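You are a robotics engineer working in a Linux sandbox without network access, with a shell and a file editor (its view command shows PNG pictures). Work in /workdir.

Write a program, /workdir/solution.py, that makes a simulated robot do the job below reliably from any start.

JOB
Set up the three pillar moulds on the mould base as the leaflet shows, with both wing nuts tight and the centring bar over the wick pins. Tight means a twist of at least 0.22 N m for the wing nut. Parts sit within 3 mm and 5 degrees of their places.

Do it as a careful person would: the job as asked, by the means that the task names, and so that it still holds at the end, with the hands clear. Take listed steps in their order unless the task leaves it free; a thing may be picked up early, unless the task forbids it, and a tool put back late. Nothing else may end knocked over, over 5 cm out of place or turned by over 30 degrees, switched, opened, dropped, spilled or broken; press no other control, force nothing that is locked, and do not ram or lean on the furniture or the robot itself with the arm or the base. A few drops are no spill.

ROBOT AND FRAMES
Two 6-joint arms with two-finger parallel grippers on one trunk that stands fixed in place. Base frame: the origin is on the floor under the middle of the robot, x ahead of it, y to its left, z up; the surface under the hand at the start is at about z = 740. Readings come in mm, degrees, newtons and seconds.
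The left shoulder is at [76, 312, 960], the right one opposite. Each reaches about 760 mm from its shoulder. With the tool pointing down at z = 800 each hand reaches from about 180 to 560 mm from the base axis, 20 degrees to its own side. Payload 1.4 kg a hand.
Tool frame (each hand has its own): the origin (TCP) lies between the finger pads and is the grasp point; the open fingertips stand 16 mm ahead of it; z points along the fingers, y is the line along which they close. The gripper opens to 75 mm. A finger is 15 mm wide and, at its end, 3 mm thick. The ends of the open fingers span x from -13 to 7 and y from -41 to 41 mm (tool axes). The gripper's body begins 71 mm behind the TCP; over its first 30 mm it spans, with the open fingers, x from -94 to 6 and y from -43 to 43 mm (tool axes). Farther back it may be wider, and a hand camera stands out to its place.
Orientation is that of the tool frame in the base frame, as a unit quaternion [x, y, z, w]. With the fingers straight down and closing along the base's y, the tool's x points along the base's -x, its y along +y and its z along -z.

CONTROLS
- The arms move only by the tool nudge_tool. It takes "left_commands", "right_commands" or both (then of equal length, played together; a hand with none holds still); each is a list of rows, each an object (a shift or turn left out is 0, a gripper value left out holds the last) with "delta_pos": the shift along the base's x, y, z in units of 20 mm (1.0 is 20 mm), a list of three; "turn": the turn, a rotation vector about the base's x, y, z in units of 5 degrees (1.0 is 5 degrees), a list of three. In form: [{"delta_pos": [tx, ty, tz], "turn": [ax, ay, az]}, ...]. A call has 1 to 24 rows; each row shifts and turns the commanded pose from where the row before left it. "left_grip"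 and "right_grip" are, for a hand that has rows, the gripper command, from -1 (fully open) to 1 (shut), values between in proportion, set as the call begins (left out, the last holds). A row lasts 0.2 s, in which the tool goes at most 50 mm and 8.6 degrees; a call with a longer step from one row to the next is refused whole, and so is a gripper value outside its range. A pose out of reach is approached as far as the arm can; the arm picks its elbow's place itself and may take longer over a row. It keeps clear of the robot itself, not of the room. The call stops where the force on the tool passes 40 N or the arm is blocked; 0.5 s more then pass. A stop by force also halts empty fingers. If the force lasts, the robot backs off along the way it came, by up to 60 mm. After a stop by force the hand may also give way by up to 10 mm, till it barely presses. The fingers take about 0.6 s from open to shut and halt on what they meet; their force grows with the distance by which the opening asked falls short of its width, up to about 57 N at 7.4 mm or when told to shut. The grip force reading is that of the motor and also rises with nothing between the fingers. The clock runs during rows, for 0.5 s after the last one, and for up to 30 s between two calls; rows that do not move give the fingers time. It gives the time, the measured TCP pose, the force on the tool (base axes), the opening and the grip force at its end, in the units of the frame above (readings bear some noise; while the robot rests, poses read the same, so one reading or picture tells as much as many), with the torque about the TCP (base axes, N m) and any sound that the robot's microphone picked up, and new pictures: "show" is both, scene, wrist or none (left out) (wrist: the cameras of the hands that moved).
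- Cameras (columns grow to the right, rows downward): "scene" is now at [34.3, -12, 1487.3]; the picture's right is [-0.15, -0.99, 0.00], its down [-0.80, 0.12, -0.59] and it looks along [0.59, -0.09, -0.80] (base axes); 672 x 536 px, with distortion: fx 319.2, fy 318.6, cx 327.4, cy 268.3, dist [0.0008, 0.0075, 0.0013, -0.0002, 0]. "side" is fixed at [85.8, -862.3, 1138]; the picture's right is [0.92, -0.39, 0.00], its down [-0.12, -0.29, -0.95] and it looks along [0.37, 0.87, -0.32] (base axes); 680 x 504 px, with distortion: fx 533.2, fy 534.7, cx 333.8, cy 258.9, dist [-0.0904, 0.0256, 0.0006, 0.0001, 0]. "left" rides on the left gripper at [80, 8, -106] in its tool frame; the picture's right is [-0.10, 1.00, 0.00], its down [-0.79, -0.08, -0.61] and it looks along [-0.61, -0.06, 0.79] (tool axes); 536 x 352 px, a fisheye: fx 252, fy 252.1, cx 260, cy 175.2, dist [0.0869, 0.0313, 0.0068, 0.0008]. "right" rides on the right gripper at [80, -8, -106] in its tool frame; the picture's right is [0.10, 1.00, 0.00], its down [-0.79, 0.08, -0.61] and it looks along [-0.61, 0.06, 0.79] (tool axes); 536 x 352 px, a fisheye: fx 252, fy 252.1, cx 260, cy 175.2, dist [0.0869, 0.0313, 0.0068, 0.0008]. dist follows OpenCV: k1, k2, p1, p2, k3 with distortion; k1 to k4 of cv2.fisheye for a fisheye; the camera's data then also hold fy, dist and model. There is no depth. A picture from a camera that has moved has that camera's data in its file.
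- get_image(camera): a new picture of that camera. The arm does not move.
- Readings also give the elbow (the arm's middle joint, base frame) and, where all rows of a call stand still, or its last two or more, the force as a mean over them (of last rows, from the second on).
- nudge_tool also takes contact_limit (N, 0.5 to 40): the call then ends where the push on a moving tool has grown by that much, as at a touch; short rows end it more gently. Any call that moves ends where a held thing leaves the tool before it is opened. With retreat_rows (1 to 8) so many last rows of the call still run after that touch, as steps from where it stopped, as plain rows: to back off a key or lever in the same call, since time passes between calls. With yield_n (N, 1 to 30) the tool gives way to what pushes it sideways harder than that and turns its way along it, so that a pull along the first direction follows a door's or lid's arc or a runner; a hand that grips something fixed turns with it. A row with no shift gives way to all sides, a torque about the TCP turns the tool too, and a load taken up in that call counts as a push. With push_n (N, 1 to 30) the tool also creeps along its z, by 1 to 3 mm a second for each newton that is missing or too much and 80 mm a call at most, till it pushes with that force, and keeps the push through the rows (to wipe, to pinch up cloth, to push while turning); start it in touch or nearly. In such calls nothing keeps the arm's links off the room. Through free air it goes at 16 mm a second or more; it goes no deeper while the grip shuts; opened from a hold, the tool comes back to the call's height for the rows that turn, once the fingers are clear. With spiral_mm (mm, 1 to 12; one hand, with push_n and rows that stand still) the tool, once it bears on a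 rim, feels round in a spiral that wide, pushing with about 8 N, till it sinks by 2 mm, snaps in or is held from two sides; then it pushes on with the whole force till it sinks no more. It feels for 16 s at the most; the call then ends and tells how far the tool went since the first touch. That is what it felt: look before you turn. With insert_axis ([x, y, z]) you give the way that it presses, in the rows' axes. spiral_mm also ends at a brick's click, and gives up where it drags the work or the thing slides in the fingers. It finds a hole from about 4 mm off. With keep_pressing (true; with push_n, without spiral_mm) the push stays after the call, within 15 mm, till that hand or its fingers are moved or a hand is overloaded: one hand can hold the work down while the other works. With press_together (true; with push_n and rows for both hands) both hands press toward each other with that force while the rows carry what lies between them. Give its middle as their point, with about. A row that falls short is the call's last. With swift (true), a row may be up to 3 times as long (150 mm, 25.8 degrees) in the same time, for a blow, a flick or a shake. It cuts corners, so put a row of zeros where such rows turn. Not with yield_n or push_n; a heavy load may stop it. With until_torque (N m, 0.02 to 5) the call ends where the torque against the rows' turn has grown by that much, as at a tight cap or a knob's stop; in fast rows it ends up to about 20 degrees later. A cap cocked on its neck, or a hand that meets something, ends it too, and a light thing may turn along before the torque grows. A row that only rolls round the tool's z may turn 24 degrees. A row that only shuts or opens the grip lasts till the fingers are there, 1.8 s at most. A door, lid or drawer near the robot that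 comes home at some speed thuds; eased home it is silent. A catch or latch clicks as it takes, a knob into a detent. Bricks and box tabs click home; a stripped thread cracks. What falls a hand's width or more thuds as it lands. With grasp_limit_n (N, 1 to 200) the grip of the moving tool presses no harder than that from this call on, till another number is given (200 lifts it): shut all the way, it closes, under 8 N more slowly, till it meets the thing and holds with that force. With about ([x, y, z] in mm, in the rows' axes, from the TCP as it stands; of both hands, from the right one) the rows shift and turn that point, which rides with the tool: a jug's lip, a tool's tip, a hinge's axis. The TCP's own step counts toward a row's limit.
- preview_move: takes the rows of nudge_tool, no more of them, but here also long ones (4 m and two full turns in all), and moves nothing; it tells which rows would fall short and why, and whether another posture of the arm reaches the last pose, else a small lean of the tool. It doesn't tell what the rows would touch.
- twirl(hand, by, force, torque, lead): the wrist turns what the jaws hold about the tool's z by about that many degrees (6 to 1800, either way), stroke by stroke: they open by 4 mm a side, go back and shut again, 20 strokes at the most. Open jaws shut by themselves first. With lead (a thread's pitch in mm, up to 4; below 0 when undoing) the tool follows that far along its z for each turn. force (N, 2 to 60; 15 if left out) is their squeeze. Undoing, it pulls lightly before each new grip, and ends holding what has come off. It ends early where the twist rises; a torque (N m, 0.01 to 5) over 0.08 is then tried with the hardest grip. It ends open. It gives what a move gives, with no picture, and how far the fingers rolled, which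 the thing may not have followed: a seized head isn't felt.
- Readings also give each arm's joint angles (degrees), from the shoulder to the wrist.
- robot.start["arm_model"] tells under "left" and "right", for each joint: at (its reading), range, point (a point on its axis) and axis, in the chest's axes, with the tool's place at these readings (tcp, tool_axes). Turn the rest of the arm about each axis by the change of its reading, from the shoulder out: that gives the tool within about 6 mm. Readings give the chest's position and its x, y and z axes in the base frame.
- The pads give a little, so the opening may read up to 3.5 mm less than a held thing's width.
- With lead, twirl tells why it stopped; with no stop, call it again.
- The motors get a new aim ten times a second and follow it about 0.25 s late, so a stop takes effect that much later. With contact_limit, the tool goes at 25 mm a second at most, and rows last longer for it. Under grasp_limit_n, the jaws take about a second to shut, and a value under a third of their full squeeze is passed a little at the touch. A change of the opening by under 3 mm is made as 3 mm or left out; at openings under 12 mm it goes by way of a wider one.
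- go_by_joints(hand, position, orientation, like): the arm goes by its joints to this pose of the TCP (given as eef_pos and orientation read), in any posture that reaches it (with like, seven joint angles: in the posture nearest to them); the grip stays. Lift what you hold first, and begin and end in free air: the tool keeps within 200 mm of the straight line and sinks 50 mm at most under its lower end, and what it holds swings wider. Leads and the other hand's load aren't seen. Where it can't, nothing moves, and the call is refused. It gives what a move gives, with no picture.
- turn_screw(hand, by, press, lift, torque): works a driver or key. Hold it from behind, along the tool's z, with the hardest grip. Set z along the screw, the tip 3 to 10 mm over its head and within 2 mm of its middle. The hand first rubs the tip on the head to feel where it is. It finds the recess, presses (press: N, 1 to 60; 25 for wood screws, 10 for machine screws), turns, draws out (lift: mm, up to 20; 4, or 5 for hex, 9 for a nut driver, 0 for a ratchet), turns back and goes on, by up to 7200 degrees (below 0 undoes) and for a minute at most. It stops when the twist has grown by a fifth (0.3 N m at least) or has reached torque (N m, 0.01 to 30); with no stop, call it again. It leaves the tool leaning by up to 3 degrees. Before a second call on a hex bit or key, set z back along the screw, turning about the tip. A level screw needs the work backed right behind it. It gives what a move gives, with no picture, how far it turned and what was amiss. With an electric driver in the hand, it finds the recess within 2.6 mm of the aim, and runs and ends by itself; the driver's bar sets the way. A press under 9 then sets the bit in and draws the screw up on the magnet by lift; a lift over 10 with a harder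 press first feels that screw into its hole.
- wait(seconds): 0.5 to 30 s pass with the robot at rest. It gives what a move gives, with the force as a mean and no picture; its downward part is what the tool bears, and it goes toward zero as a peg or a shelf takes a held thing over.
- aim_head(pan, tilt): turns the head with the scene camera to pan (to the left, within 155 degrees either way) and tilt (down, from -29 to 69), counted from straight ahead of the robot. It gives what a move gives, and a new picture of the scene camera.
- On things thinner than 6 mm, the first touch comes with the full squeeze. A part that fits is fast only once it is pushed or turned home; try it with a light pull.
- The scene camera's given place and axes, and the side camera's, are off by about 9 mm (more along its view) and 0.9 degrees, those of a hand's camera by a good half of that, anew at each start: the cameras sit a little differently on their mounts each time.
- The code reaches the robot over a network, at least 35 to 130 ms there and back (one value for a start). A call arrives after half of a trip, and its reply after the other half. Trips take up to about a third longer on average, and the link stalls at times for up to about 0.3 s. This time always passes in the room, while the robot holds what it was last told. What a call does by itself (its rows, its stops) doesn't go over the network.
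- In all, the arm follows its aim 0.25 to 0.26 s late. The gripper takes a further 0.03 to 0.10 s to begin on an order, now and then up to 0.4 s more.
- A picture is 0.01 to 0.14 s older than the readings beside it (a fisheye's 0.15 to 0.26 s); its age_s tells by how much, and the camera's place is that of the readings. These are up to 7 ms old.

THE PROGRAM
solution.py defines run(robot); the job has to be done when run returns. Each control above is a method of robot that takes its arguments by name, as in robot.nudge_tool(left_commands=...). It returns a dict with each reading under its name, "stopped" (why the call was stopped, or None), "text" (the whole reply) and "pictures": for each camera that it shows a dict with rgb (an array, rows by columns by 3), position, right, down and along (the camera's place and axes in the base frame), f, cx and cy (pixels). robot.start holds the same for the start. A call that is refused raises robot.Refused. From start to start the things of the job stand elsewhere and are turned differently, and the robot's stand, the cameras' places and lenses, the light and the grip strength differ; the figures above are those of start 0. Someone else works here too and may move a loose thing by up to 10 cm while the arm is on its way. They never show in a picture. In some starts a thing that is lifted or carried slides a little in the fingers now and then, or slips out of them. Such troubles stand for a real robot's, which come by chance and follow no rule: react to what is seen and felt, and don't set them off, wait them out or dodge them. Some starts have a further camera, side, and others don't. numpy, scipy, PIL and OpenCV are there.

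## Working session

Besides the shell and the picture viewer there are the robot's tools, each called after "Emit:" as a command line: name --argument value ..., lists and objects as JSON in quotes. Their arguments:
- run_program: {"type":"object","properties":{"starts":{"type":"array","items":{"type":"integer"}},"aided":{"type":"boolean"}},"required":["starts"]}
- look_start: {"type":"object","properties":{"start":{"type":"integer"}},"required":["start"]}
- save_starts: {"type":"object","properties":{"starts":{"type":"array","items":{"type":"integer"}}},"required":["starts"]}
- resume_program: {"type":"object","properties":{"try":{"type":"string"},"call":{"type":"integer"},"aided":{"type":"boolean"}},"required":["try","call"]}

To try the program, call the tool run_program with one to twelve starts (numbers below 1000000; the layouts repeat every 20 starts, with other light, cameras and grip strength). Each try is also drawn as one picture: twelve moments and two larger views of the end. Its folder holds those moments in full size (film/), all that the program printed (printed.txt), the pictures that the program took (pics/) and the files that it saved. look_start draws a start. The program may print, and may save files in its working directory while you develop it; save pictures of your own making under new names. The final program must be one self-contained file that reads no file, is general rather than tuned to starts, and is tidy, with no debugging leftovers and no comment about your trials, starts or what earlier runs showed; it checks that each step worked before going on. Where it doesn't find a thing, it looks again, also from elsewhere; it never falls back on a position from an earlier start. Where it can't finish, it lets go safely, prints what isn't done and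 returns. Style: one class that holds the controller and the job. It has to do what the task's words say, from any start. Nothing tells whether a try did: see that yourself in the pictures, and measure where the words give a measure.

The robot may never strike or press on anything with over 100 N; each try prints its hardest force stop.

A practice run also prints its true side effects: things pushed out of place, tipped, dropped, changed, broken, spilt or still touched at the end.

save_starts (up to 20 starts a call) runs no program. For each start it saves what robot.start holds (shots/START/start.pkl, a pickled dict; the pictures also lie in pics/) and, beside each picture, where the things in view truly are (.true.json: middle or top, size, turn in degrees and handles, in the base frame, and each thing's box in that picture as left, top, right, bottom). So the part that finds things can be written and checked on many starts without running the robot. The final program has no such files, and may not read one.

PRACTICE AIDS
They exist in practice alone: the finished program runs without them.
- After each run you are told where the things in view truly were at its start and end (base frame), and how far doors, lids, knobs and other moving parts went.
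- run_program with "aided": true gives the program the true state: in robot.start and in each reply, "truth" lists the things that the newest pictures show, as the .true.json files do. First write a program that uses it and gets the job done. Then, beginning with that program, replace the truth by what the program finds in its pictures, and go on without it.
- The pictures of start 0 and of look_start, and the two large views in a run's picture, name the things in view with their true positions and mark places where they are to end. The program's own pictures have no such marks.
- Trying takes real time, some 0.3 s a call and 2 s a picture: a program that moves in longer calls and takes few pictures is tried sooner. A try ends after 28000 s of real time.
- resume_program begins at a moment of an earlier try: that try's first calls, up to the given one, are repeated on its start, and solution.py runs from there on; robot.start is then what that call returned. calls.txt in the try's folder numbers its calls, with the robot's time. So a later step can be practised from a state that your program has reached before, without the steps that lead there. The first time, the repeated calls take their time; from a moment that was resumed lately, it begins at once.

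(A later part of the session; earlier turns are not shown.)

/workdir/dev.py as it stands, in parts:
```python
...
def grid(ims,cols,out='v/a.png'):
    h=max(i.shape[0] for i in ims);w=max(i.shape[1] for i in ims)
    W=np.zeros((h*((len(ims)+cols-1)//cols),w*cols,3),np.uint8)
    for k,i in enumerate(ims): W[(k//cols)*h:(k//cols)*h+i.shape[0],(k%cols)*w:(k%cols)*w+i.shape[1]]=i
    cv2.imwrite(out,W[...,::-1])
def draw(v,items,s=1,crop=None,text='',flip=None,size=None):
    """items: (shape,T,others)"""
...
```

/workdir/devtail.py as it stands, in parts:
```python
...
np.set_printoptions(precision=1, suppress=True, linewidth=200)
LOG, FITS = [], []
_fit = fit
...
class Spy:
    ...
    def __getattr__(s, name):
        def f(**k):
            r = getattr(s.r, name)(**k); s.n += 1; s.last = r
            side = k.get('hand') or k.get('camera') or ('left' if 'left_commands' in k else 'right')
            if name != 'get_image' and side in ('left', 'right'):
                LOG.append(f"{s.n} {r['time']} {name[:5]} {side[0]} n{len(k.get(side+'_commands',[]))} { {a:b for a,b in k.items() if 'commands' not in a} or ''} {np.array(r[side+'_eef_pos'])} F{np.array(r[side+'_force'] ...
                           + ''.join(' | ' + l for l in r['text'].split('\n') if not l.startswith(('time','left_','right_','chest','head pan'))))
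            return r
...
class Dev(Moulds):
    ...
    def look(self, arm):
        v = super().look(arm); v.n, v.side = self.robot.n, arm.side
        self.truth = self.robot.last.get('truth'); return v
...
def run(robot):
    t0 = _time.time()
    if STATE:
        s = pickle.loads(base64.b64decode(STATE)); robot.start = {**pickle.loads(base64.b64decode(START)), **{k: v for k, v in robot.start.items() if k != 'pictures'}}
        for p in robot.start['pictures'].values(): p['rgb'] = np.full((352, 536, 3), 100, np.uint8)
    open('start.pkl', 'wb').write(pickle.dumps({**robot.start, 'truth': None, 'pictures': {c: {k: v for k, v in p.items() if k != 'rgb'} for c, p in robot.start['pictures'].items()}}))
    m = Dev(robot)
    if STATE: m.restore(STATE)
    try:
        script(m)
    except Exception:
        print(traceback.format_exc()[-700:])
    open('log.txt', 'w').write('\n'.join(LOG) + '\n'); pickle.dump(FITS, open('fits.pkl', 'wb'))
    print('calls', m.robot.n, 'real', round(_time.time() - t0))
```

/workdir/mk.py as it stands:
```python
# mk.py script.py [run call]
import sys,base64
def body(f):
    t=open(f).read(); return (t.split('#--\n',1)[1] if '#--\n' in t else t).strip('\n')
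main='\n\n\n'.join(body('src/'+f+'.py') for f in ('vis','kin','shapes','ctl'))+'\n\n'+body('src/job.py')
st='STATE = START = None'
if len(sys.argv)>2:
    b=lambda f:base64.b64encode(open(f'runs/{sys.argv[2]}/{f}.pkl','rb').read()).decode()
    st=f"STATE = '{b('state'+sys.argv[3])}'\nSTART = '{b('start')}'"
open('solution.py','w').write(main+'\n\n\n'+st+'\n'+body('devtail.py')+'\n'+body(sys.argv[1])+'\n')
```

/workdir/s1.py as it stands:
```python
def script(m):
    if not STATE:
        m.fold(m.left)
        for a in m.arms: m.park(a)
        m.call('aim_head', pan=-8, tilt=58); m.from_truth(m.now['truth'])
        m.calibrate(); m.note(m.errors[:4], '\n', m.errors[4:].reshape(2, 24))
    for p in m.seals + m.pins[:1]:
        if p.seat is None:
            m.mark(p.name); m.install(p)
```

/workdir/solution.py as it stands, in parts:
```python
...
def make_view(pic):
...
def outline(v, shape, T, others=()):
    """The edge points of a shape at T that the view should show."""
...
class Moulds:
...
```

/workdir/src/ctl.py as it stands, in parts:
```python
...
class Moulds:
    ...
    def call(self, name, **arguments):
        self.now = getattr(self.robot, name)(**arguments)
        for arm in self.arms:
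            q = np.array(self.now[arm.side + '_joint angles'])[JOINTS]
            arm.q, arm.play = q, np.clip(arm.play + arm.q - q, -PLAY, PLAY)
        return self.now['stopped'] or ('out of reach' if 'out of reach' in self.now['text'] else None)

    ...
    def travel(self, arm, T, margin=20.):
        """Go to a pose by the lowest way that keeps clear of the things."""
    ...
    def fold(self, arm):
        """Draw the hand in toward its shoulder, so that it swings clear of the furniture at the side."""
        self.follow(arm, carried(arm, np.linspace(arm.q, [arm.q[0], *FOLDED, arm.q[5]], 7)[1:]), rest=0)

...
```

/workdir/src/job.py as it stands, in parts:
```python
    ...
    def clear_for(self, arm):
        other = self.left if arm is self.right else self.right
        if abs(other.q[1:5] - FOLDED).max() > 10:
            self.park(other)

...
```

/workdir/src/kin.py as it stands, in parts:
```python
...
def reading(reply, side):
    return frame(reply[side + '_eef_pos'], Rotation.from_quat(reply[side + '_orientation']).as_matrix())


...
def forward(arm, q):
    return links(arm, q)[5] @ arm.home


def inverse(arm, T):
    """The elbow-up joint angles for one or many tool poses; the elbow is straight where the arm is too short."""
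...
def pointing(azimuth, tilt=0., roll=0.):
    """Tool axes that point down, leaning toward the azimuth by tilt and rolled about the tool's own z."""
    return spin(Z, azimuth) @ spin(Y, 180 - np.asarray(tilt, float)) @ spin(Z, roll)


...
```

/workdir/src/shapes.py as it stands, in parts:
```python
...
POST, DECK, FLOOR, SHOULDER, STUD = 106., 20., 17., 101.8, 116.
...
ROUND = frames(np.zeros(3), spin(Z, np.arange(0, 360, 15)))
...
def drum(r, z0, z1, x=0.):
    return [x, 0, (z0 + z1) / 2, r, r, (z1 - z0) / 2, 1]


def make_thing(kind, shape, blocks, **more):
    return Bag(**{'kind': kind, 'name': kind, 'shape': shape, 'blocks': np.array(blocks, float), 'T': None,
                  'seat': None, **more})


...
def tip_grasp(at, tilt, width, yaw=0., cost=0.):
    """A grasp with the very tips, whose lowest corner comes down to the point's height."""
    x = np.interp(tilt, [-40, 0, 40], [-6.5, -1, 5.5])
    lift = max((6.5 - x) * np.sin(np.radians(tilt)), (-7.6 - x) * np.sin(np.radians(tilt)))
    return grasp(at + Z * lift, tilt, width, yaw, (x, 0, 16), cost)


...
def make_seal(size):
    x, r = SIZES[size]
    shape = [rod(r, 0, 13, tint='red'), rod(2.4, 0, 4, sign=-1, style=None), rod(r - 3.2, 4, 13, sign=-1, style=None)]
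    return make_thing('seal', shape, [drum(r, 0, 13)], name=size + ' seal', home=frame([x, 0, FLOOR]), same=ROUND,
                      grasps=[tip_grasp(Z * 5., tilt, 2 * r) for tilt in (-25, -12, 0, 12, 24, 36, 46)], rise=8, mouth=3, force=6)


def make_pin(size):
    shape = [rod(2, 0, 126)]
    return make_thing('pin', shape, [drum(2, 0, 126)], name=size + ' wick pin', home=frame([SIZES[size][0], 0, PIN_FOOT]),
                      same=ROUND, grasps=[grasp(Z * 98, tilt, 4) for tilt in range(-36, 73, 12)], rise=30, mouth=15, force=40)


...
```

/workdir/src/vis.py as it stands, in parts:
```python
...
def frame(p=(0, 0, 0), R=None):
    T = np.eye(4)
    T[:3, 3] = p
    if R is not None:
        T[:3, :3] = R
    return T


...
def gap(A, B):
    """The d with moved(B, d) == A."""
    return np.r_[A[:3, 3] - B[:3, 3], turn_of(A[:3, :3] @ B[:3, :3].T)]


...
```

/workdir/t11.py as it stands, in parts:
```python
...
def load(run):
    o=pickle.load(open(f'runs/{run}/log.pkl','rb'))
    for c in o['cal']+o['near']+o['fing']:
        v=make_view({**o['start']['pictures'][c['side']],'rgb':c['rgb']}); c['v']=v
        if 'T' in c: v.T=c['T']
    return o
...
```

View /workdir/v/a.png

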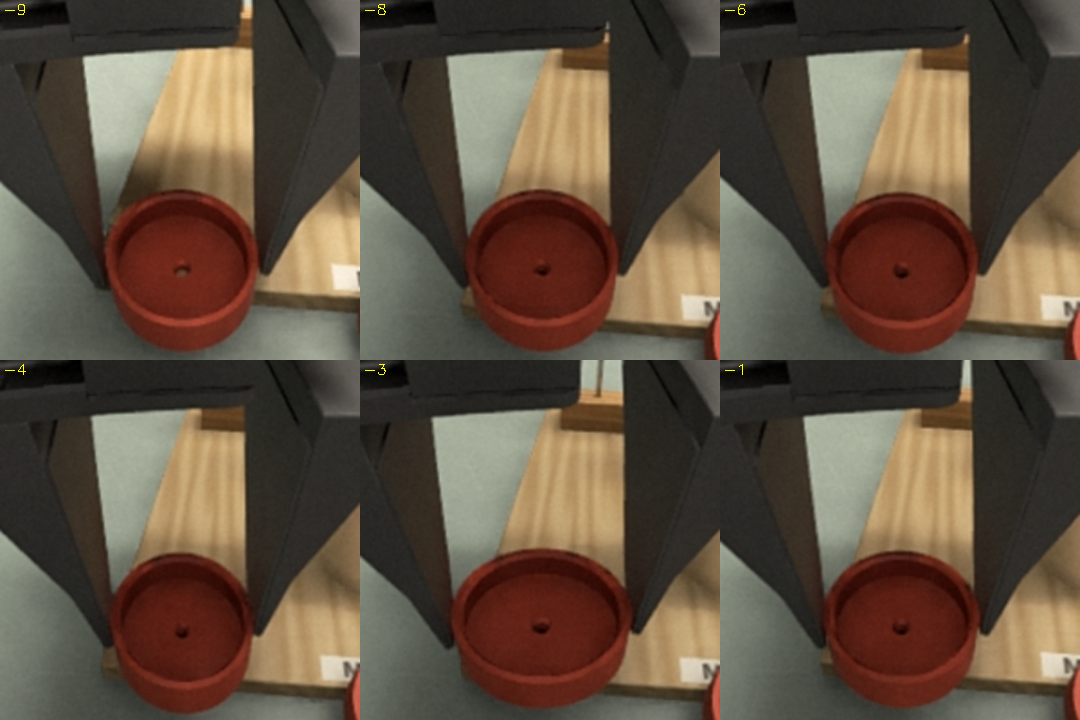

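```bash
cd /workdir; python - <<'E'
t=open('src/shapes.py').read()
a=t.index("    return make_thing('seal'"); b=t.index('def make_pin')
t=t[:a]+'''    grasps = [tip_grasp(np.array([0, side * (r - 1.6), 6.]), tilt, 3) for side in (-1, 1) for tilt in (-24, -12, 0, 12, 24, 36, 46)]
    return make_thing('seal', shape, [drum(r, 0, 13)], name=size + ' seal', home=frame([x, 0, FLOOR]), same=ROUND,
                      grasps=grasps, rise=8, mouth=3, force=20)


'''+t[b:]
open('src/shapes.py','w').write(t)
t=open('devtail.py').read()
t=t.replace("('time','left_','right_','chest','head pan')","('time','left_','right_','chest','head pan','left joints','right joints')")
open('devtail.py','w').write(t)
E
python mk.py s1.py 012_start1 55
```

```text
(no output)
```

Emit:
resume_program --try "012_start1" --call 55 --aided true

```text
start 1: the program ran to its end; ended at 373 s after 135 calls; force stops 0; side effects: none; picture: runs/014_start1/film.png
truly, at the start (base frame, mm): mould base middle [382.0, -100.0, 798.0], turned 148.0 degrees; small seal middle [303.0, 169.0, 753.0], turned 103.0 degrees; wick pin middle [530.0, 248.0, 814.0], turned -87.0 degrees; small mould tube middle [485.0, 94.0, 789.0], turned -42.0 degrees; medium seal middle [338.0, 63.0, 755.0], turned 87.0 degrees; wick pin middle [534.0, 178.0, 814.0], turned -87.0 degrees; medium mould tube middle [381.0, 174.0, 789.0], turned 97.0 degrees; large seal middle [311.0, 246.0, 755.0], turned 29.0 degrees; wick pin middle [537.0, 109.0, 814.0], turned -87.0 degrees; large mould tube middle [474.0, 181.0, 789.0], turned 33.0 degrees; clamp plate middle [410.0, -421.0, 761.0], turned 0.0 degrees; centring bar middle [390.0, -549.0, 746.0], turned -169.0 degrees; wing nut middle [311.0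, -320.0, 755.0], turned 90.0 degrees; wing nut middle [401.0, -361.0, 755.0], turned -157.0 degrees; black bag middle [140.0, 766.0, 949.0], its own corners [[8.0, 570.0, 948.0], [271.0, 570.0, 951.0], [271.0, 970.0, 948.0], [8.0, 970.0, 948.0]], 100% lying open; clamp board middle [410.0, -395.0, 749.0], turned -90.0 degrees
truly, at the end (base frame, mm): mould base middle [382.0, -100.0, 798.0], turned 148.0 degrees; small seal middle [433.0, -131.0, 765.0], turned 83.0 degrees; wick pin middle [530.0, 248.0, 814.0], turned -87.0 degrees; small mould tube middle [485.0, 94.0, 789.0], turned -42.0 degrees; medium seal middle [381.0, -101.0, 765.0], turned 120.0 degrees; wick pin middle [534.0, 178.0, 814.0], turned -87.0 degrees; medium mould tube middle [381.0, 174.0, 789.0], turned 97.0 degrees; large seal middle [330.0, -69.0, 765.0], turned 45.0 degrees; wick pin middle [333.0, -71.0, 814.0], turned -104.0 degrees; large mould tube middle [474.0, 181.0, 789.0], turned 33.0 degrees; clamp plate middle [410.0, -421.0, 761.0], turned 0.0 degrees; centring bar middle [390.0, -549.0, 746.0], turned -169.0 degrees; wing nut middle [311.0, -320.0, 755.0], turned 90.0 degrees; wing nut middle [401.0, -361.0, 755.0], turned -157.0 degrees; seal board middle [442.0, 175.0, 755.0], turned -87.0 degrees; clamp board middle [410.0, -395.0, 749.0], turned -90.0 degrees
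calls 190 real 268
```

```bash
cd /workdir; grep -E "^(>>|==|   fit)|\| |contact|spiral" runs/014_start1/log.txt | cut -c1-330
```

```text
== MARK large seal call 56
   fit#0 large seal pic[58, 60] score 0.86 seen 423 d [-1.2  0.4  1.1 -1.3  3.  -2.9]
>> PLAN large seal left cost 3.3 final True grasp 3 [309.8 246.4 749.6] [330.3 -69.6 757. ]
   fit#1 large seal pic[63] score 0.90 seen 234 d [ 0.3 -0.2 -0.2  2.1 -1.8  0.1]
   fit#2 large seal pic[74] score 0.53 seen 297 d [-1.6  0.  -0.2 -0.3 -0.9  0.2]
   fit#3 base pic[74] score 0.72 seen 1303 d [-0.5 -0.   0.6 -0.2  0.  -0. ]
   fit#4 large seal pic[77] score 0.54 seen 253 d [-1.3 -0.  -0.  -0.4 -1.4  0.2]
   fit#5 base pic[77] score 0.74 seen 1253 d [-0.1  0.2 -0.1 -0.1  0.2  0.1]
>> hover [-0.2  0.   4.   0.1  0.2 -0.1]
82 154.8 nudge l n7 {'contact_limit': 8} [304.2 -83.4 786.6] F[ 0.1 -0.7  2.6] o3.5 
>> down [-0.1 -0.2  2.9 -0.   0.  -0.1]
83 172.0 nudge l n4 {'push_n': 8, 'spiral_mm': 3, 'insert_axis': [0, 0, -1]} [301.9 -85.3 783.7] F[-0.5  1.6  9.2] o3.5  | the left tool went since the first touch: [-0.1, -0.3, -2.1]
>> spiral [-1.1 -0.7  0.3  0.3 -0.3  0.9] time: 172.0
   fit#6 large seal pic[84] score 0.46 seen 298 d [-1.6  0.1 -1.4 -0.6 -1.3  0.2]
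   fit#7 base pic[84] score 0.70 seen 1292 d [-0.8 -0.9 -0.9 -0.   0.  -0.2]
>> seen [-0.3  0.   2.6  0.6 -0.5  1. ]
   fit#8 large seal pic[87] score 0.86 seen 160 d [ 1.2  0.6 -0.5  1.2  2.3 -0.1]
>> after [0.9 0.6 2.2 1.8 1.8 0.9] 0.8592087901193485
== MARK medium seal call 88
   fit#9 medium seal pic[90, 92] score 0.93 seen 199 d [-1.   0.3  0.2  3.2  3.6 -0.3]
>> PLAN medium seal right cost 2.9 final True grasp 3 [337.   63.3 748.7] [ 379.9 -101.8  756.6]
   fit#10 medium seal pic[97] score 0.90 seen 199 d [-0.3 -2.2 -0.4 -2.7 -1.3  0.2]
   fit#11 medium seal pic[108] score 0.92 seen 94 d [ 0.1 -0.   0.4  0.2 -0.3 -0. ]
   fit#12 base pic[108] score 0.78 seen 2020 d [ 1.9 -0.1  0.7  0.4 -0.1 -0. ]
   fit#13 medium seal pic[111] score 0.93 seen 82 d [ 0.3 -0.   0.3  0.  -1.  -0. ]
   fit#14 base pic[111] score 0.77 seen 2032 d [-0.4  0.7  0.2  0.   0.   0.1]
>> hover [ 0.5  0.5  4.9 -0.   0.   0.1]
116 222.5 nudge r n7 {'contact_limit': 8} [ 393.5 -118.1  781. ] F[-1.  -0.2  2.7] o3.7 
>> down [ 0.5  0.4  2.3 -0.1  0.   0.1]
117 239.7 nudge r n4 {'push_n': 8, 'spiral_mm': 3, 'insert_axis': [0, 0, -1]} [ 393.7 -119.6  778.6] F[-1.5 -0.5 10.1] o3.9  | the right tool went since the first touch: [-0.4, -0.5, -1.8]
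>> spiral [-0.2  0.2  0.1  0.3  0.5 -0.1] time: 239.7
   fit#15 medium seal pic[118] score 0.82 seen 150 d [ 0.2  0.1 -0.4  0.  -0.4 -0. ]
   fit#16 base pic[118] score 0.77 seen 2044 d [ 0.   0.2 -1.2 -0.2 -0.1  0.1]
>> seen [-0.2 -0.1  2.   0.1  1.1 -0.1]
   fit#17 medium seal pic[121] score 0.89 seen 114 d [ 0.1  0.6 -0.3 -2.6  0.1  0.1]
>> after [-0.2  0.5  1.8 -2.5  1.2 -0. ] 0.8886810010295477
== MARK small seal call 122
   fit#18 small seal pic[125, 128] score 0.79 seen 304 d [ -0.4   0.7  -0.2   5.9 -15.2  -1.7]
>> PLAN small seal right cost 3.3 final True grasp 10 [302.6 169.7 746.3] [ 432.4 -132.5  756.4]
   fit#19 small seal pic[134] score 0.80 seen 174 d [ 0.7 -1.8 -1.9 -2.  -0.1 -0.6]
   fit#20 small seal pic[144] score 0.83 seen 90 d [-1.7  0.  -0.8  0.1  4.2 -0.2]
   fit#21 base pic[144] score 0.78 seen 1873 d [-0.1 -0.2  1.3  0.2  0.1 -0.1]
   fit#22 small seal pic[147] score 0.83 seen 110 d [-1.6  0.  -0.7  0.2  1.4 -0.2]
   fit#23 base pic[147] score 0.71 seen 1804 d [ 0.3 -0.1 -0.1 -0.1  0.   0.1]
>> hover [-0.8  1.   4.8 -0.   0.2  0.1]
152 297.6 nudge r n7 {'contact_limit': 8} [ 416.3 -119.1  782.1] F[-0.9 -0.4  3.9] o3.9 
>> down [-0.1  1.   3.6  0.1 -0.2 -0.1]
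153 314.6 nudge r n4 {'push_n': 8, 'spiral_mm': 3, 'insert_axis': [0, 0, -1]} [ 416.3 -118.3  779.8] F[-0.8 -0.5  8.9] o3.9  | the right tool went since the first touch: [0.0, 0.4, -2.1]
>> spiral [-0.5  0.1  1.5 -1.9  0.8 -1.7] time: 314.6
   fit#24 small seal pic[154] score 0.73 seen 137 d [-2.   0.  -1.   0.2 -0.5 -0.2]
   fit#25 base pic[154] score 0.76 seen 1822 d [ 0.2  0.4 -0.6  0.2 -0.1 -0.1]
>> seen [-0.4  0.1  2.5 -0.7 -0.6 -1.6]
   fit#26 small seal pic[157] score 0.90 seen 141 d [-0.1 -0.6 -0.3 -1.   1.8 -0.1]
>> after [-0.5 -0.5  2.2 -1.7  1.2 -1.7] 0.9004212262594148
== MARK large wick pin call 158
   fit#27 large wick pin pic[161, 163] score 0.81 seen 343 d [ 2.6 -0.8 -1.   0.6 -1.1 -5.2]
>> PLAN large wick pin left cost 1.3 final True grasp 5 [539.6 108.2 750. ] [330.8 -69.4 746. ]
   fit#28 large wick pin pic[166] score 0.76 seen 222 d [ 3.3 -0.1 -0.8  0.1  0.2  0.1]
   fit#29 large wick pin pic[177] score 0.71 seen 181 d [ 6.   0.  -2.5 -0.   3.7 -0. ]
   fit#30 base pic[177] score 0.63 seen 673 d [ 0.3  0.  -0.1 -0.1 -0.1  0.1]
   fit#31 large wick pin pic[180] score 0.60 seen 180 d [ 1.3 -0.1 -0.6  0.   0.7 -0. ]
   fit#32 base pic[180] score 0.59 seen 732 d [-0.9  0.4  1.   0.   0.1 -0. ]
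>> hover [ 1.   1.3 16.2  0.3  0.2  0.1]
185 365.2 nudge l n13 {'contact_limit': 8} [328.4 -72.2 860.7] F[ 0.9 -0.9  5.2] o2.8 
>> down [ 3.3 -3.3  9.2 -0.8 -0.6  0.1]
186 369.9 nudge l n4 {'push_n': 8, 'spiral_mm': 3, 'insert_axis': [0, 0, -1]} [334.8 -77.  852.5] F[-0.6 -0.3  0.3] o2.8 stopped in row 4 (left hand): it sank and bears again, or is held from two sides; the commanded pose is now the measured one | the left tool went since the first touch: [5.1, -3.6, -8.8] | stopped in row 4 (le
>> spiral [ 14.7 -11.5   1.4  -2.9  -3.5   0.1] time: 369.9
   fit#33 large wick pin pic[187] score 0.34 seen 173 d [ 1.4 -0.  -0.6  0.   0.8 -0. ]
   fit#34 base pic[187] score 0.67 seen 823 d [-1.7  0.8  0.5  0.1 -0.  -0. ]
>> seen [ 16.4 -12.3   0.9  -3.   -3.5   0.1]
   fit#35 large wick pin pic[190] score 0.74 seen 186 d [0.7 0.8 0.1 0.6 0.2 0. ]
>> after [ 17.1 -11.6   1.   -2.4  -3.3   0.1] 0.7351751351218551
```

```bash
cd /workdir; cat > fv.py <<'E'
# fv.py run cols size fitindex... [w=whole picture] : overlays of logged fits (green = fitted, yellow = prior)
import sys,glob,re,os; sys.path.insert(0,'src'); from dev import *
import importlib.util
def load_run(run, src=None):
    spec=importlib.util.spec_from_file_location('S',src or f'runs/{run}/solution.py'); S=importlib.util.module_from_spec(spec); spec.loader.exec_module(S)
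    F=pickle.load(open(f'runs/{run}/fits.pkl','rb')); st=pickle.load(open(f'runs/{run}/start.pkl','rb'))
    calls=[int(l.split()[0]) for l in open(f'runs/{run}/calls.txt') if l.strip().endswith('get_image') or 'get_image' in l]
    fs=sorted((f for f in glob.glob(f'runs/{run}/pics/*.png') if not os.path.basename(f).startswith('000') and 'scene' not in f and 'side' not in f),key=lambda f:int(os.path.basename(f).split('_')[0]))
    files=dict(zip(calls[::-1],fs[::-1]))
    if os.path.exists(f'runs/{run}/picnums.pkl'): files=dict(zip(pickle.load(open(f'runs/{run}/picnums.pkl','rb'))[::-1],fs[::-1]))
    for p in st['pictures'].values(): p['rgb']=np.full((352,536,3),100,np.uint8)
    m=S.Moulds(Bag(start=st))
    def view(n,side,T):
        v=S.make_view({**st['pictures'][side],'rgb':cv2.imread(files[n])[...,::-1].copy()}); v.T=T; return v
    return S,m,F,view
if __name__=='__main__':
    S,m,F,view=load_run(sys.argv[1]); shape=lambda n:next(t.shape for t in m.things if t.name==n); ims=[]
    for a in sys.argv[4:]:
        f=F[int(a.rstrip('wpn'))]
        for n,side,T in f['views']:
            v=view(n,side,T); ot=[(shape(k),at) for k,at in f['others'] if k!='?']
            it=[(shape(f['name']),f['T'],ot)]+([(shape(f['name']),f['T0'],ot)] if 'p' in a else [])
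            if 'n' in a:
                uv=outline(v,*it[0]).uv; ims.append(draw(v,[],crop=[*((uv.min(0)+uv.max(0))/2),max(np.ptp(uv,axis=0))/2+12],size=int(sys.argv[3]),text=a))
            else: ims.append(draw(v,it,crop=None if 'w' in a else True,size=int(sys.argv[3]),s=int(sys.argv[3])/536,text=f"{a} {f['score']:.2f}"))
    grid(ims,int(sys.argv[2]))
E
python - <<'E'
t=open('devtail.py').read()
t=t.replace("v.n, v.side = self.robot.n, arm.side","v.n, v.side = self.robot.n, arm.side; PICS.append(v.n)").replace("LOG, FITS = [], []","LOG, FITS, PICS = [], [], []")
t=t.replace("pickle.dump(FITS, open('fits.pkl', 'wb'))","pickle.dump(FITS, open('fits.pkl', 'wb')); pickle.dump(PICS, open('picnums.pkl', 'wb'))")
open('devtail.py','w').write(t)
E
python fv.py 014_start1 4 330 4 6 13 16 27 28 29 31 33 34 35
```

```text
(no output)
```

View /workdir/v/a.png

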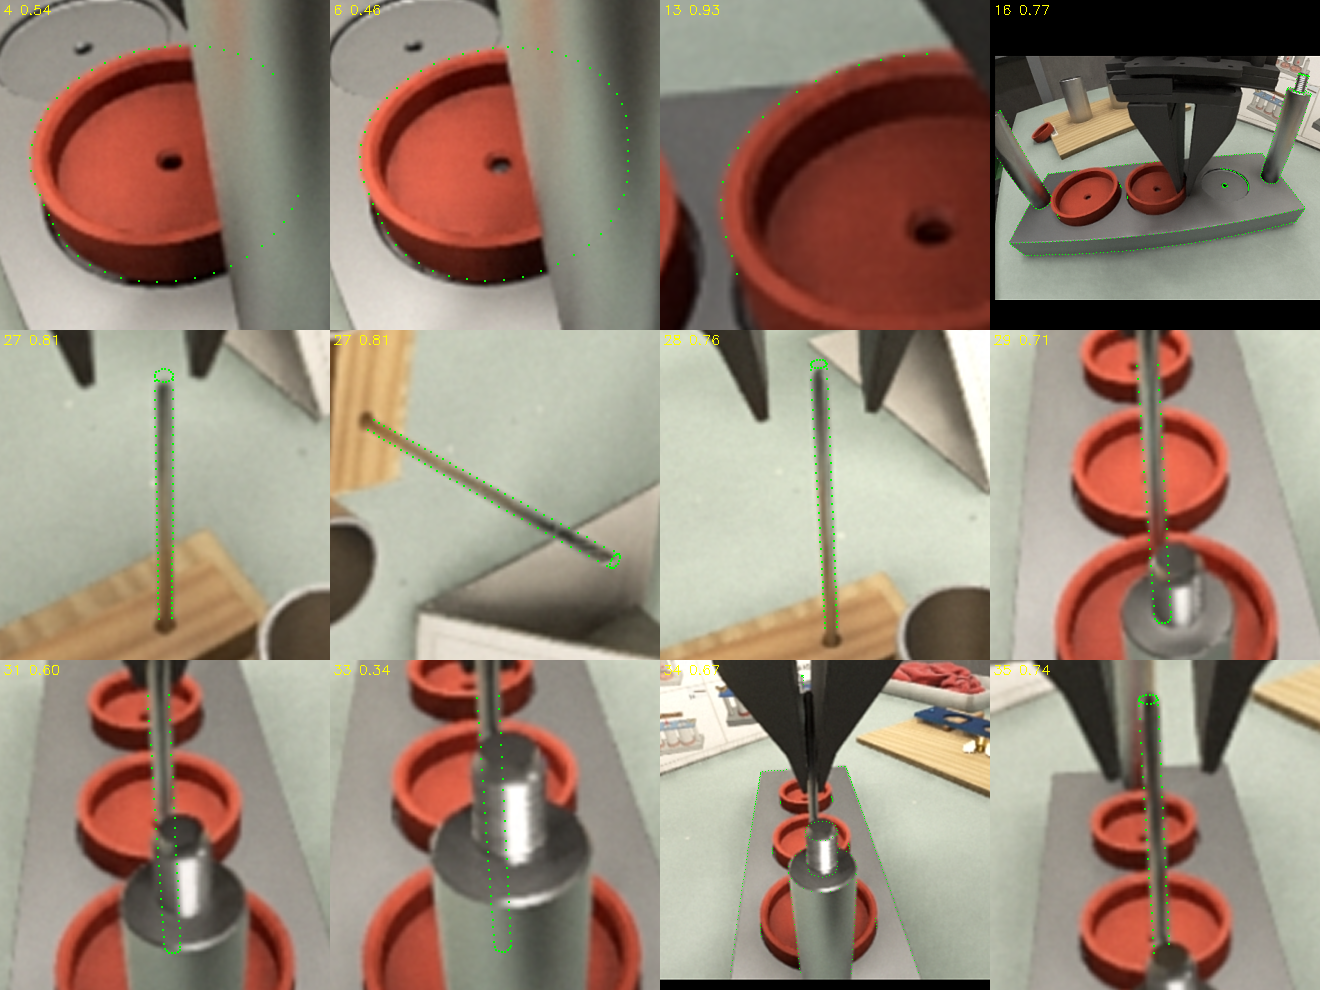

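```bash
cd /workdir; sed -n '/^175 /,$p' runs/014_start1/log.txt | cut -c1-150; sed -n '/^105 /,/^120 /p' runs/014_start1/log.txt | cut -c1-150;  grep -E "^186 " runs/014_start1/log.txt | cut -c300-
```

```text
175 353.4 nudge l n3  [327.4 -69.4 889.4] F[-0.4  1.8 -0.2] o2.8 
176 354.6 nudge l n3  [327.7 -70.  884. ] F[-0.6  1.  -0.4] o2.8 
   fit#29 large wick pin pic[177] score 0.71 seen 181 d [ 6.   0.  -2.5 -0.   3.7 -0. ]
   fit#30 base pic[177] score 0.63 seen 673 d [ 0.3  0.  -0.1 -0.1 -0.1  0.1]
178 355.9 nudge l n3  [325.8 -70.6 863.4] F[ 1.8 -1.7 -0.5] o2.8 
179 357.1 nudge l n3  [327.1 -70.9 870.6] F[ 0.6 -1.2  0.4] o2.8 
   fit#31 large wick pin pic[180] score 0.60 seen 180 d [ 1.3 -0.1 -0.6  0.   0.7 -0. ]
   fit#32 base pic[180] score 0.59 seen 732 d [-0.9  0.4  1.   0.   0.1 -0. ]
181 358.4 nudge l n3  [325.2 -70.2 872.1] F[-1.   1.1 -0.4] o2.8 
182 359.6 nudge l n3  [329.1 -68.8 867.8] F[-1.4  1.1 -0.6] o2.8 
183 360.8 nudge l n3  [328.  -69.6 867.9] F[-0.5 -0.5  0.4] o2.8 
184 362.0 nudge l n3  [327.5 -69.3 867.7] F[ 0.1  0.1 -0.4] o2.8 
>> hover [ 1.   1.3 16.2  0.3  0.2  0.1]
185 365.2 nudge l n13 {'contact_limit': 8} [328.4 -72.2 860.7] F[ 0.9 -0.9  5.2] o2.8 
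>> down [ 3.3 -3.3  9.2 -0.8 -0.6  0.1]
186 369.9 nudge l n4 {'push_n': 8, 'spiral_mm': 3, 'insert_axis': [0, 0, -1]} [334.8 -77.  852.5] F[-0.6 -0.3  0.3] o2.8 stopped in row 4 (left hand):
>> spiral [ 14.7 -11.5   1.4  -2.9  -3.5   0.1] time: 369.9
   fit#33 large wick pin pic[187] score 0.34 seen 173 d [ 1.4 -0.  -0.6  0.   0.8 -0. ]
   fit#34 base pic[187] score 0.67 seen 823 d [-1.7  0.8  0.5  0.1 -0.  -0. ]
>> seen [ 16.4 -12.3   0.9  -3.   -3.5   0.1]
188 371.1 nudge l n1 {'left_grip': 0.6, 'grasp_limit_n': 200} [334.7 -77.2 852.4] F[0.  0.3 0.5] o14.7 
189 373.1 nudge l n7  [316.  -65.5 889.1] F[ 0.5 -0.4 -0.7] o14.7 
   fit#35 large wick pin pic[190] score 0.74 seen 186 d [0.7 0.8 0.1 0.6 0.2 0. ]
>> after [ 17.1 -11.6   1.   -2.4  -3.3   0.1] 0.7351751351218551
105 210.7 nudge r n10  [ 395.2 -118.3  802.2] F[0.5 0.1 1.1] o3.7 
106 211.9 nudge r n3  [ 391.1 -121.2  787.8] F[-0.1  0.3  0.4] o3.7 
107 213.1 nudge r n3  [ 391.6 -120.8  787.4] F[-0.6 -0.1  0.3] o3.7 
   fit#11 medium seal pic[108] score 0.92 seen 94 d [ 0.1 -0.   0.4  0.2 -0.3 -0. ]
   fit#12 base pic[108] score 0.78 seen 2020 d [ 1.9 -0.1  0.7  0.4 -0.1 -0. ]
109 214.5 nudge r n3  [ 393.1 -120.3  785.5] F[-0.6  0.3  0.5] o3.7 
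110 215.7 nudge r n3  [ 393.8 -120.5  784.5] F[-1.4 -0.5  0.3] o3.7 
   fit#13 medium seal pic[111] score 0.93 seen 82 d [ 0.3 -0.   0.3  0.  -1.  -0. ]
   fit#14 base pic[111] score 0.77 seen 2032 d [-0.4  0.7  0.2  0.   0.   0.1]
112 217.0 nudge r n3  [ 394.2 -120.3  782.9] F[-0.3 -0.3  0.6] o3.7 
113 218.2 nudge r n3  [ 393.9 -119.4  783.2] F[-0.7 -0.5  0. ] o3.7 
114 219.4 nudge r n3  [ 393.8 -118.5  783.6] F[-0.4 -0.7  0.4] o3.7 
115 220.6 nudge r n3  [ 393.5 -118.   783.6] F[-1.1 -0.8  0.5] o3.7 
>> hover [ 0.5  0.5  4.9 -0.   0.   0.1]
116 222.5 nudge r n7 {'contact_limit': 8} [ 393.5 -118.1  781. ] F[-1.  -0.2  2.7] o3.7 
>> down [ 0.5  0.4  2.3 -0.1  0.   0.1]
117 239.7 nudge r n4 {'push_n': 8, 'spiral_mm': 3, 'insert_axis': [0, 0, -1]} [ 393.7 -119.6  778.6] F[-1.5 -0.5 10.1] o3.9  | the right tool went sin
>> spiral [-0.2  0.2  0.1  0.3  0.5 -0.1] time: 239.7
   fit#15 medium seal pic[118] score 0.82 seen 150 d [ 0.2  0.1 -0.4  0.  -0.4 -0. ]
   fit#16 base pic[118] score 0.77 seen 2044 d [ 0.   0.2 -1.2 -0.2 -0.1  0.1]
>> seen [-0.2 -0.1  2.   0.1  1.1 -0.1]
119 240.8 nudge r n1 {'right_grip': 0.5733333333333333, 'grasp_limit_n': 200} [ 396.8 -122.2  778.5] F[-2.7 -0.4  7.5] o15.9 
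120 242.8 nudge r n7  [ 389.  -127.6  802.1] F[-0.2 -0.3 -0.5] o15.9 
6, -8.8] | stopped in row 4 (left hand): it sank and bears again, or is held from two sides; the commanded pose is now the measured one
```

```bash
cd /workdir; cat > s3.py <<'E'
def script(m):
    m.fold(m.left); rng=np.random.default_rng(0); out=[]
    for a,p,R in ((m.right,[380,-330,930],pointing(0,10,0)),(m.right,[520,-120,930],pointing(20,35,70)),(m.left,[400,150,930],pointing(-20,20,-40))):
        m.clear_for(a); m.travel(a,frame(p,R)); c=inverse(a,reading(m.now,a.side)); rec=[]
        c0=c.copy()
        for i in range(36):
            d=rng.uniform(-1,1,6)*[1,1,1,2,2,2]*rng.choice([.3,1.]); d-=.15*(c-c0); n=(1,3,6)[i%3]
            P=forward(a,np.linspace(c,c+d,n+1)); c=c+d
            rows=[{'delta_pos':(g[:3]/20).tolist(),'turn':(g[3:]/5).tolist()} for g in (gap(B,A) for A,B in zip(P,P[1:]))]+[{}]*2
            m.call('nudge_tool',**{a.side+'_commands':rows})
            rec.append((n,c.copy(),inverse(a,reading(m.now,a.side)),a.q,m.now[a.side+'_force'],m.now[a.side+'_ft_torque']))
        out.append(rec)
    pickle.dump(out,open('fr.pkl','wb'))
E
python mk.py s3.py
```

```text
(no output)
```

Emit:
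run_program --starts '[1,14,3]'

```text
start 1: the program ran to its end; ended at 193 s after 113 calls; force stops 0; side effects: none; picture: runs/015_start1/film.png
truly, at the start (base frame, mm): mould base middle [382.0, -100.0, 798.0], turned 148.0 degrees; small seal middle [303.0, 169.0, 753.0], turned 103.0 degrees; wick pin middle [530.0, 248.0, 814.0], turned -87.0 degrees; small mould tube middle [485.0, 94.0, 789.0], turned -42.0 degrees; medium seal middle [338.0, 63.0, 755.0], turned 87.0 degrees; wick pin middle [534.0, 178.0, 814.0], turned -87.0 degrees; medium mould tube middle [381.0, 174.0, 789.0], turned 97.0 degrees; large seal middle [311.0, 246.0, 755.0], turned 29.0 degrees; wick pin middle [537.0, 109.0, 814.0], turned -87.0 degrees; large mould tube middle [474.0, 181.0, 789.0], turned 33.0 degrees; clamp plate middle [410.0, -421.0, 761.0], turned 0.0 degrees; centring bar middle [390.0, -549.0, 746.0], turned -169.0 degrees; wing nut middle [311.0, -320.0, 755.0], turned 90.0 degrees; wing nut middle [401.0, -361.0, 755.0], turned -157.0 degrees; black bag middle [140.0, 766.0, 949.0], its own corners [[8.0, 570.0, 948.0], [271.0, 570.0, 951.0], [271.0, 970.0, 948.0], [8.0, 970.0, 948.0]], 100% lying open; clamp board middle [410.0, -395.0, 749.0], turned -90.0 degrees
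truly, at the end (base frame, mm): mould base middle [382.0, -100.0, 798.0], turned 148.0 degrees; small seal middle [303.0, 169.0, 753.0], turned 103.0 degrees; wick pin middle [530.0, 248.0, 814.0], turned -87.0 degrees; small mould tube middle [485.0, 94.0, 789.0], turned -42.0 degrees; medium seal middle [338.0, 63.0, 755.0], turned 87.0 degrees; wick pin middle [534.0, 178.0, 814.0], turned -87.0 degrees; medium mould tube middle [381.0, 174.0, 789.0], turned 97.0 degrees; large seal middle [311.0, 246.0, 755.0], turned 29.0 degrees; wick pin middle [537.0, 109.0, 814.0], turned -87.0 degrees; large mould tube middle [474.0, 181.0, 789.0], turned 33.0 degrees; clamp plate middle [410.0, -421.0, 761.0], turned 0.0 degrees; centring bar middle [390.0, -549.0, 746.0], turned -169.0 degrees; wing nut middle [311.0, -320.0, 755.0], turned 90.0 degrees; wing nut middle [401.0, -361.0, 755.0], turned -157.0 degrees; seal board middle [442.0, 174.0, 755.0], turned -87.0 degrees; clamp board middle [410.0, -395.0, 749.0], turned -90.0 degrees
calls 113 real 96

start 14: the program ran to its end; ended at 195 s after 113 calls; force stops 0; side effects: none; picture: runs/015_start14/film.png
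truly, at the start (base frame, mm): mould base middle [395.0, -113.0, 798.0], turned -30.0 degrees; small seal middle [289.0, 155.0, 755.0], turned 45.0 degrees; wick pin middle [501.0, 224.0, 814.0], turned -90.0 degrees; small mould tube middle [464.0, 62.0, 789.0], turned -163.0 degrees; medium seal middle [276.0, 79.0, 754.0], turned -66.0 degrees; wick pin middle [501.0, 154.0, 814.0], turned -90.0 degrees; medium mould tube middle [601.0, 177.0, 761.0], turned 94.0 degrees; large seal middle [334.0, 258.0, 755.0], turned 98.0 degrees; wick pin middle [501.0, 85.0, 814.0], turned -90.0 degrees; large mould tube middle [408.0, 157.0, 789.0], turned 44.0 degrees; clamp plate middle [410.0, -421.0, 761.0], turned 0.0 degrees; centring bar middle [364.0, -527.0, 752.0], turned -143.0 degrees; wing nut middle [493.0, -313.0, 755.0], turned -87.0 degrees; wing nut middle [356.0, -306.0, 755.0], turned -152.0 degrees; black bag middle [140.0, 766.0, 949.0], its own corners [[8.0, 570.0, 948.0], [271.0, 570.0, 951.0], [271.0, 970.0, 948.0], [8.0, 970.0, 948.0]], 100% lying open; clamp board middle [410.0, -395.0, 749.0], turned -90.0 degrees
truly, at the end (base frame, mm): mould base middle [395.0, -113.0, 798.0], turned -30.0 degrees; small seal middle [289.0, 155.0, 755.0], turned 45.0 degrees; wick pin middle [501.0, 224.0, 814.0], turned -90.0 degrees; small mould tube middle [464.0, 62.0, 789.0], turned -163.0 degrees; medium seal middle [276.0, 79.0, 754.0], turned -66.0 degrees; wick pin middle [501.0, 154.0, 814.0], turned -90.0 degrees; medium mould tube middle [601.0, 177.0, 761.0], turned 94.0 degrees; large seal middle [334.0, 258.0, 755.0], turned 98.0 degrees; wick pin middle [501.0, 85.0, 814.0], turned -90.0 degrees; large mould tube middle [408.0, 157.0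, 789.0], turned 44.0 degrees; clamp plate middle [410.0, -421.0, 761.0], turned 0.0 degrees; centring bar middle [364.0, -527.0, 752.0], turned -143.0 degrees; wing nut middle [493.0, -313.0, 755.0], turned -87.0 degrees; wing nut middle [356.0, -306.0, 755.0], turned -152.0 degrees; seal board middle [410.0, 155.0, 755.0], turned -90.0 degrees; clamp board middle [410.0, -395.0, 749.0], turned -90.0 degrees
calls 113 real 102

start 3: the program ran to its end; ended at 200 s after 113 calls; force stops 0; side effects: none; picture: runs/015_start3/film.png
truly, at the start (base frame, mm): mould base middle [484.0, -177.0, 798.0], turned 148.0 degrees; small seal middle [423.0, 101.0, 755.0], turned -7.0 degrees; wick pin middle [607.0, 179.0, 814.0], turned -86.0 degrees; small mould tube middle [481.0, 79.0, 789.0], turned -6.0 degrees; medium seal middle [478.0, 5.0, 755.0], turned -159.0 degrees; wick pin middle [612.0, 109.0, 814.0], turned -86.0 degrees; medium mould tube middle [553.0, 270.0, 761.0], turned -3.0 degrees; large seal middle [387.0, 195.0, 755.0], turned -50.0 degrees; wick pin middle [616.0, 40.0, 814.0], turned -86.0 degrees; large mould tube middle [571.0, 123.0, 789.0], turned 7.0 degrees; clamp plate middle [510.0, -471.0, 761.0], turned 0.0 degrees; centring bar middle [516.0, -635.0, 746.0], turned 30.0 degrees; wing nut middle [396.0, -319.0, 746.0], turned -158.0 degrees; wing nut middle [456.0, -396.0, 755.0], turned 33.0 degrees; black bag middle [240.0, 716.0, 949.0], its own corners [[108.0, 520.0, 948.0], [371.0, 520.0, 951.0], [371.0, 920.0, 948.0], [108.0, 920.0, 948.0]], 100% lying open; candle pack middle [-40.0, 610.0, 989.0], turned 1.0 degrees
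truly, at the end (base frame, mm): mould base middle [484.0, -177.0, 798.0], turned 148.0 degrees; small seal middle [423.0, 101.0, 755.0], turned -7.0 degrees; wick pin middle [607.0, 179.0, 814.0], turned -86.0 degrees; small mould tube middle [481.0, 79.0, 789.0], turned -6.0 degrees; medium seal middle [478.0, 5.0, 755.0], turned -159.0 degrees; wick pin middle [612.0, 109.0, 814.0], turned -86.0 degrees; medium mould tube middle [553.0, 270.0, 761.0], turned -3.0 degrees; large seal middle [387.0, 195.0, 755.0], turned -50.0 degrees; wick pin middle [616.0, 40.0, 814.0], turned -86.0 degrees; large mould tube middle [571.0, 123.0, 789.0], turned 7.0 degrees; clamp plate middle [510.0, -471.0, 761.0], turned 0.0 degrees; centring bar middle [516.0, -635.0, 746.0], turned 30.0 degrees; wing nut middle [396.0, -319.0, 746.0], turned -158.0 degrees; wing nut middle [456.0, -396.0, 755.0], turned 33.0 degrees; seal board middle [521.0, 104.0, 755.0], turned -86.0 degrees
calls 113 real 98
```

```bash
cd /workdir; cat > t20.py <<'E'
import pickle,numpy as np
import matplotlib; 
E
python -c "import matplotlib" 2>&1; cat > t20.py <<'E'
import pickle,numpy as np
from scipy.optimize import least_squares
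np.set_printoptions(precision=2,suppress=True,linewidth=190)
for s in (1,14,3):
    out=pickle.load(open(f'runs/015_start{s}/fr.pkl','rb'))
    for rec in out:
        n=np.array([r[0] for r in rec]); c=np.array([r[1] for r in rec]); q=np.array([r[2] for r in rec])
        D=[];R=[];O=[]
        for j in range(6):
            def pred(x): 
                cc=(c[1:,j]-x[0]); return np.clip(q[:-1,j],cc-x[1],cc+x[1])-q[1:,j]
            r=least_squares(pred,[np.mean(c[:,j]-q[:,j]),.15],loss='soft_l1',f_scale=.05); D.append(r.x[1]); R.append([r.fun[n[1:]==k].std() for k in(1,3,6)])
        R=np.array(R); print(s,'band',np.array(D),'res1',R[:,0],'res6',R[:,2])
rec=out[1]; c=np.array([r[1] for r in rec]); q=np.array([r[2] for r in rec]); lag=c-q; lag-=lag.mean(0)
for i in range(1,19): print(rec[i][0],c[i]-c[i-1],lag[i])
E
python t20.py
```

```text
Traceback (most recent call last):
  File "<string>", line 1, in <module>
    import matplotlib
ModuleNotFoundError: No module named 'matplotlib'
1 band [0.14 0.25 0.23 0.23 0.2  0.17] res1 [0.11 0.13 0.2  0.19 0.08 0.1 ] res6 [0.08 0.1  0.15 0.12 0.14 0.17]
1 band [0.1  0.33 0.12 0.26 0.16 0.2 ] res1 [0.08 0.06 0.15 0.15 0.16 0.11] res6 [0.06 0.09 0.16 0.21 0.17 0.13]
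1 band [0.18 0.31 0.21 0.19 0.28 0.21] res1 [0.11 0.1  0.18 0.17 0.14 0.15] res6 [0.13 0.17 0.24 0.2  0.15 0.13]
14 band [0.11 0.25 0.21 0.22 0.28 0.23] res1 [0.09 0.11 0.1  0.12 0.16 0.1 ] res6 [0.11 0.05 0.1  0.21 0.15 0.17]
14 band [0.11 0.42 0.13 0.26 0.33 0.21] res1 [0.05 0.08 0.15 0.18 0.11 0.09] res6 [0.08 0.07 0.22 0.23 0.19 0.12]
14 band [0.13 0.27 0.23 0.21 0.21 0.13] res1 [0.06 0.07 0.13 0.11 0.14 0.16] res6 [0.1  0.18 0.12 0.18 0.11 0.13]
3 band [0.14 0.33 0.14 0.2  0.28 0.23] res1 [0.11 0.08 0.15 0.16 0.12 0.15] res6 [0.09 0.15 0.21 0.18 0.12 0.22]
3 band [0.1  0.34 0.12 0.21 0.17 0.22] res1 [0.12 0.12 0.14 0.19 0.2  0.17] res6 [0.1  0.1  0.19 0.19 0.13 0.12]
3 band [0.07 0.24 0.17 0.27 0.16 0.2 ] res1 [0.06 0.07 0.18 0.14 0.09 0.11] res6 [0.09 0.11 0.17 0.2  0.1  0.07]
3 [ 0.4   0.16  0.08  0.19  0.13 -0.11] [-0.18  0.42 -0.37  0.42  0.04 -0.14]
6 [ 0.31 -0.31  0.28 -0.36 -0.22  0.32] [-0.02  0.12 -0.08 -0.02 -0.16  0.13]
1 [-0.01 -0.16  0.79 -1.81  0.85  0.83] [-0.04 -0.07  0.31 -0.28  0.05  0.07]
3 [ 0.2  -0.08  0.1  -0.22 -0.27 -0.55] [ 0.12 -0.13  0.17 -0.05 -0.05 -0.2 ]
6 [-0.79 -0.15 -1.1   1.12  1.34 -1.81] [-0.35 -0.16 -0.45  0.21  0.2  -0.38]
1 [ 0.51  0.7   1.03  1.35 -0.57  1.82] [-0.03  0.55 -0.07  0.4  -0.18  0.13]
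3 [ 0.04  0.46  0.74 -0.32  1.27  0.44] [ 0.04  0.5  -0.12  0.14  0.35  0.23]
6 [-0.1   0.04 -0.16 -0.67 -0.5  -0.95] [-0.07  0.31 -0.17 -0.13 -0.1  -0.26]
1 [-0.   -0.17 -0.12 -0.53  0.22 -0.07] [-0.16  0.05 -0.08 -0.36 -0.3  -0.34]
3 [ 0.23  0.14 -0.11 -0.55 -0.08 -0.2 ] [ 0.09  0.05  0.29 -0.49 -0.03 -0.36]
6 [ 0.07  0.51  0.85 -0.51 -1.64 -0.69] [ 0.09  0.39  0.12 -0.14 -0.17 -0.17]
1 [ 0.5  -0.32 -0.09 -1.33  0.83 -1.03] [ 0.22  0.07 -0.03 -0.03  0.38 -0.37]
3 [ 0.14 -0.11 -0.26  0.84 -0.7   0.24] [ 0.09 -0.02 -0.34  0.14 -0.25 -0.04]
6 [-0.2  -0.33 -0.11  0.07 -0.3   0.5 ] [ 0.03 -0.48  0.35 -0.39 -0.3   0.27]
1 [-0.06 -0.37 -0.4   0.68  0.3  -0.04] [ 0.01 -0.39 -0.07  0.2   0.03  0.21]
3 [-0.62  0.09 -1.11  0.97  0.77  0.48] [-0.4  -0.21 -0.42  0.29 -0.09  0.1 ]
6 [-0.82 -0.55  0.18 -0.45  1.76  1.52] [-0.18 -0.36  0.16 -0.2   0.11  0.36]
1 [-0.05  0.1   0.12 -0.39 -0.7  -0.14] [ 0.   -0.19  0.12 -0.13  0.06  0.09]
```

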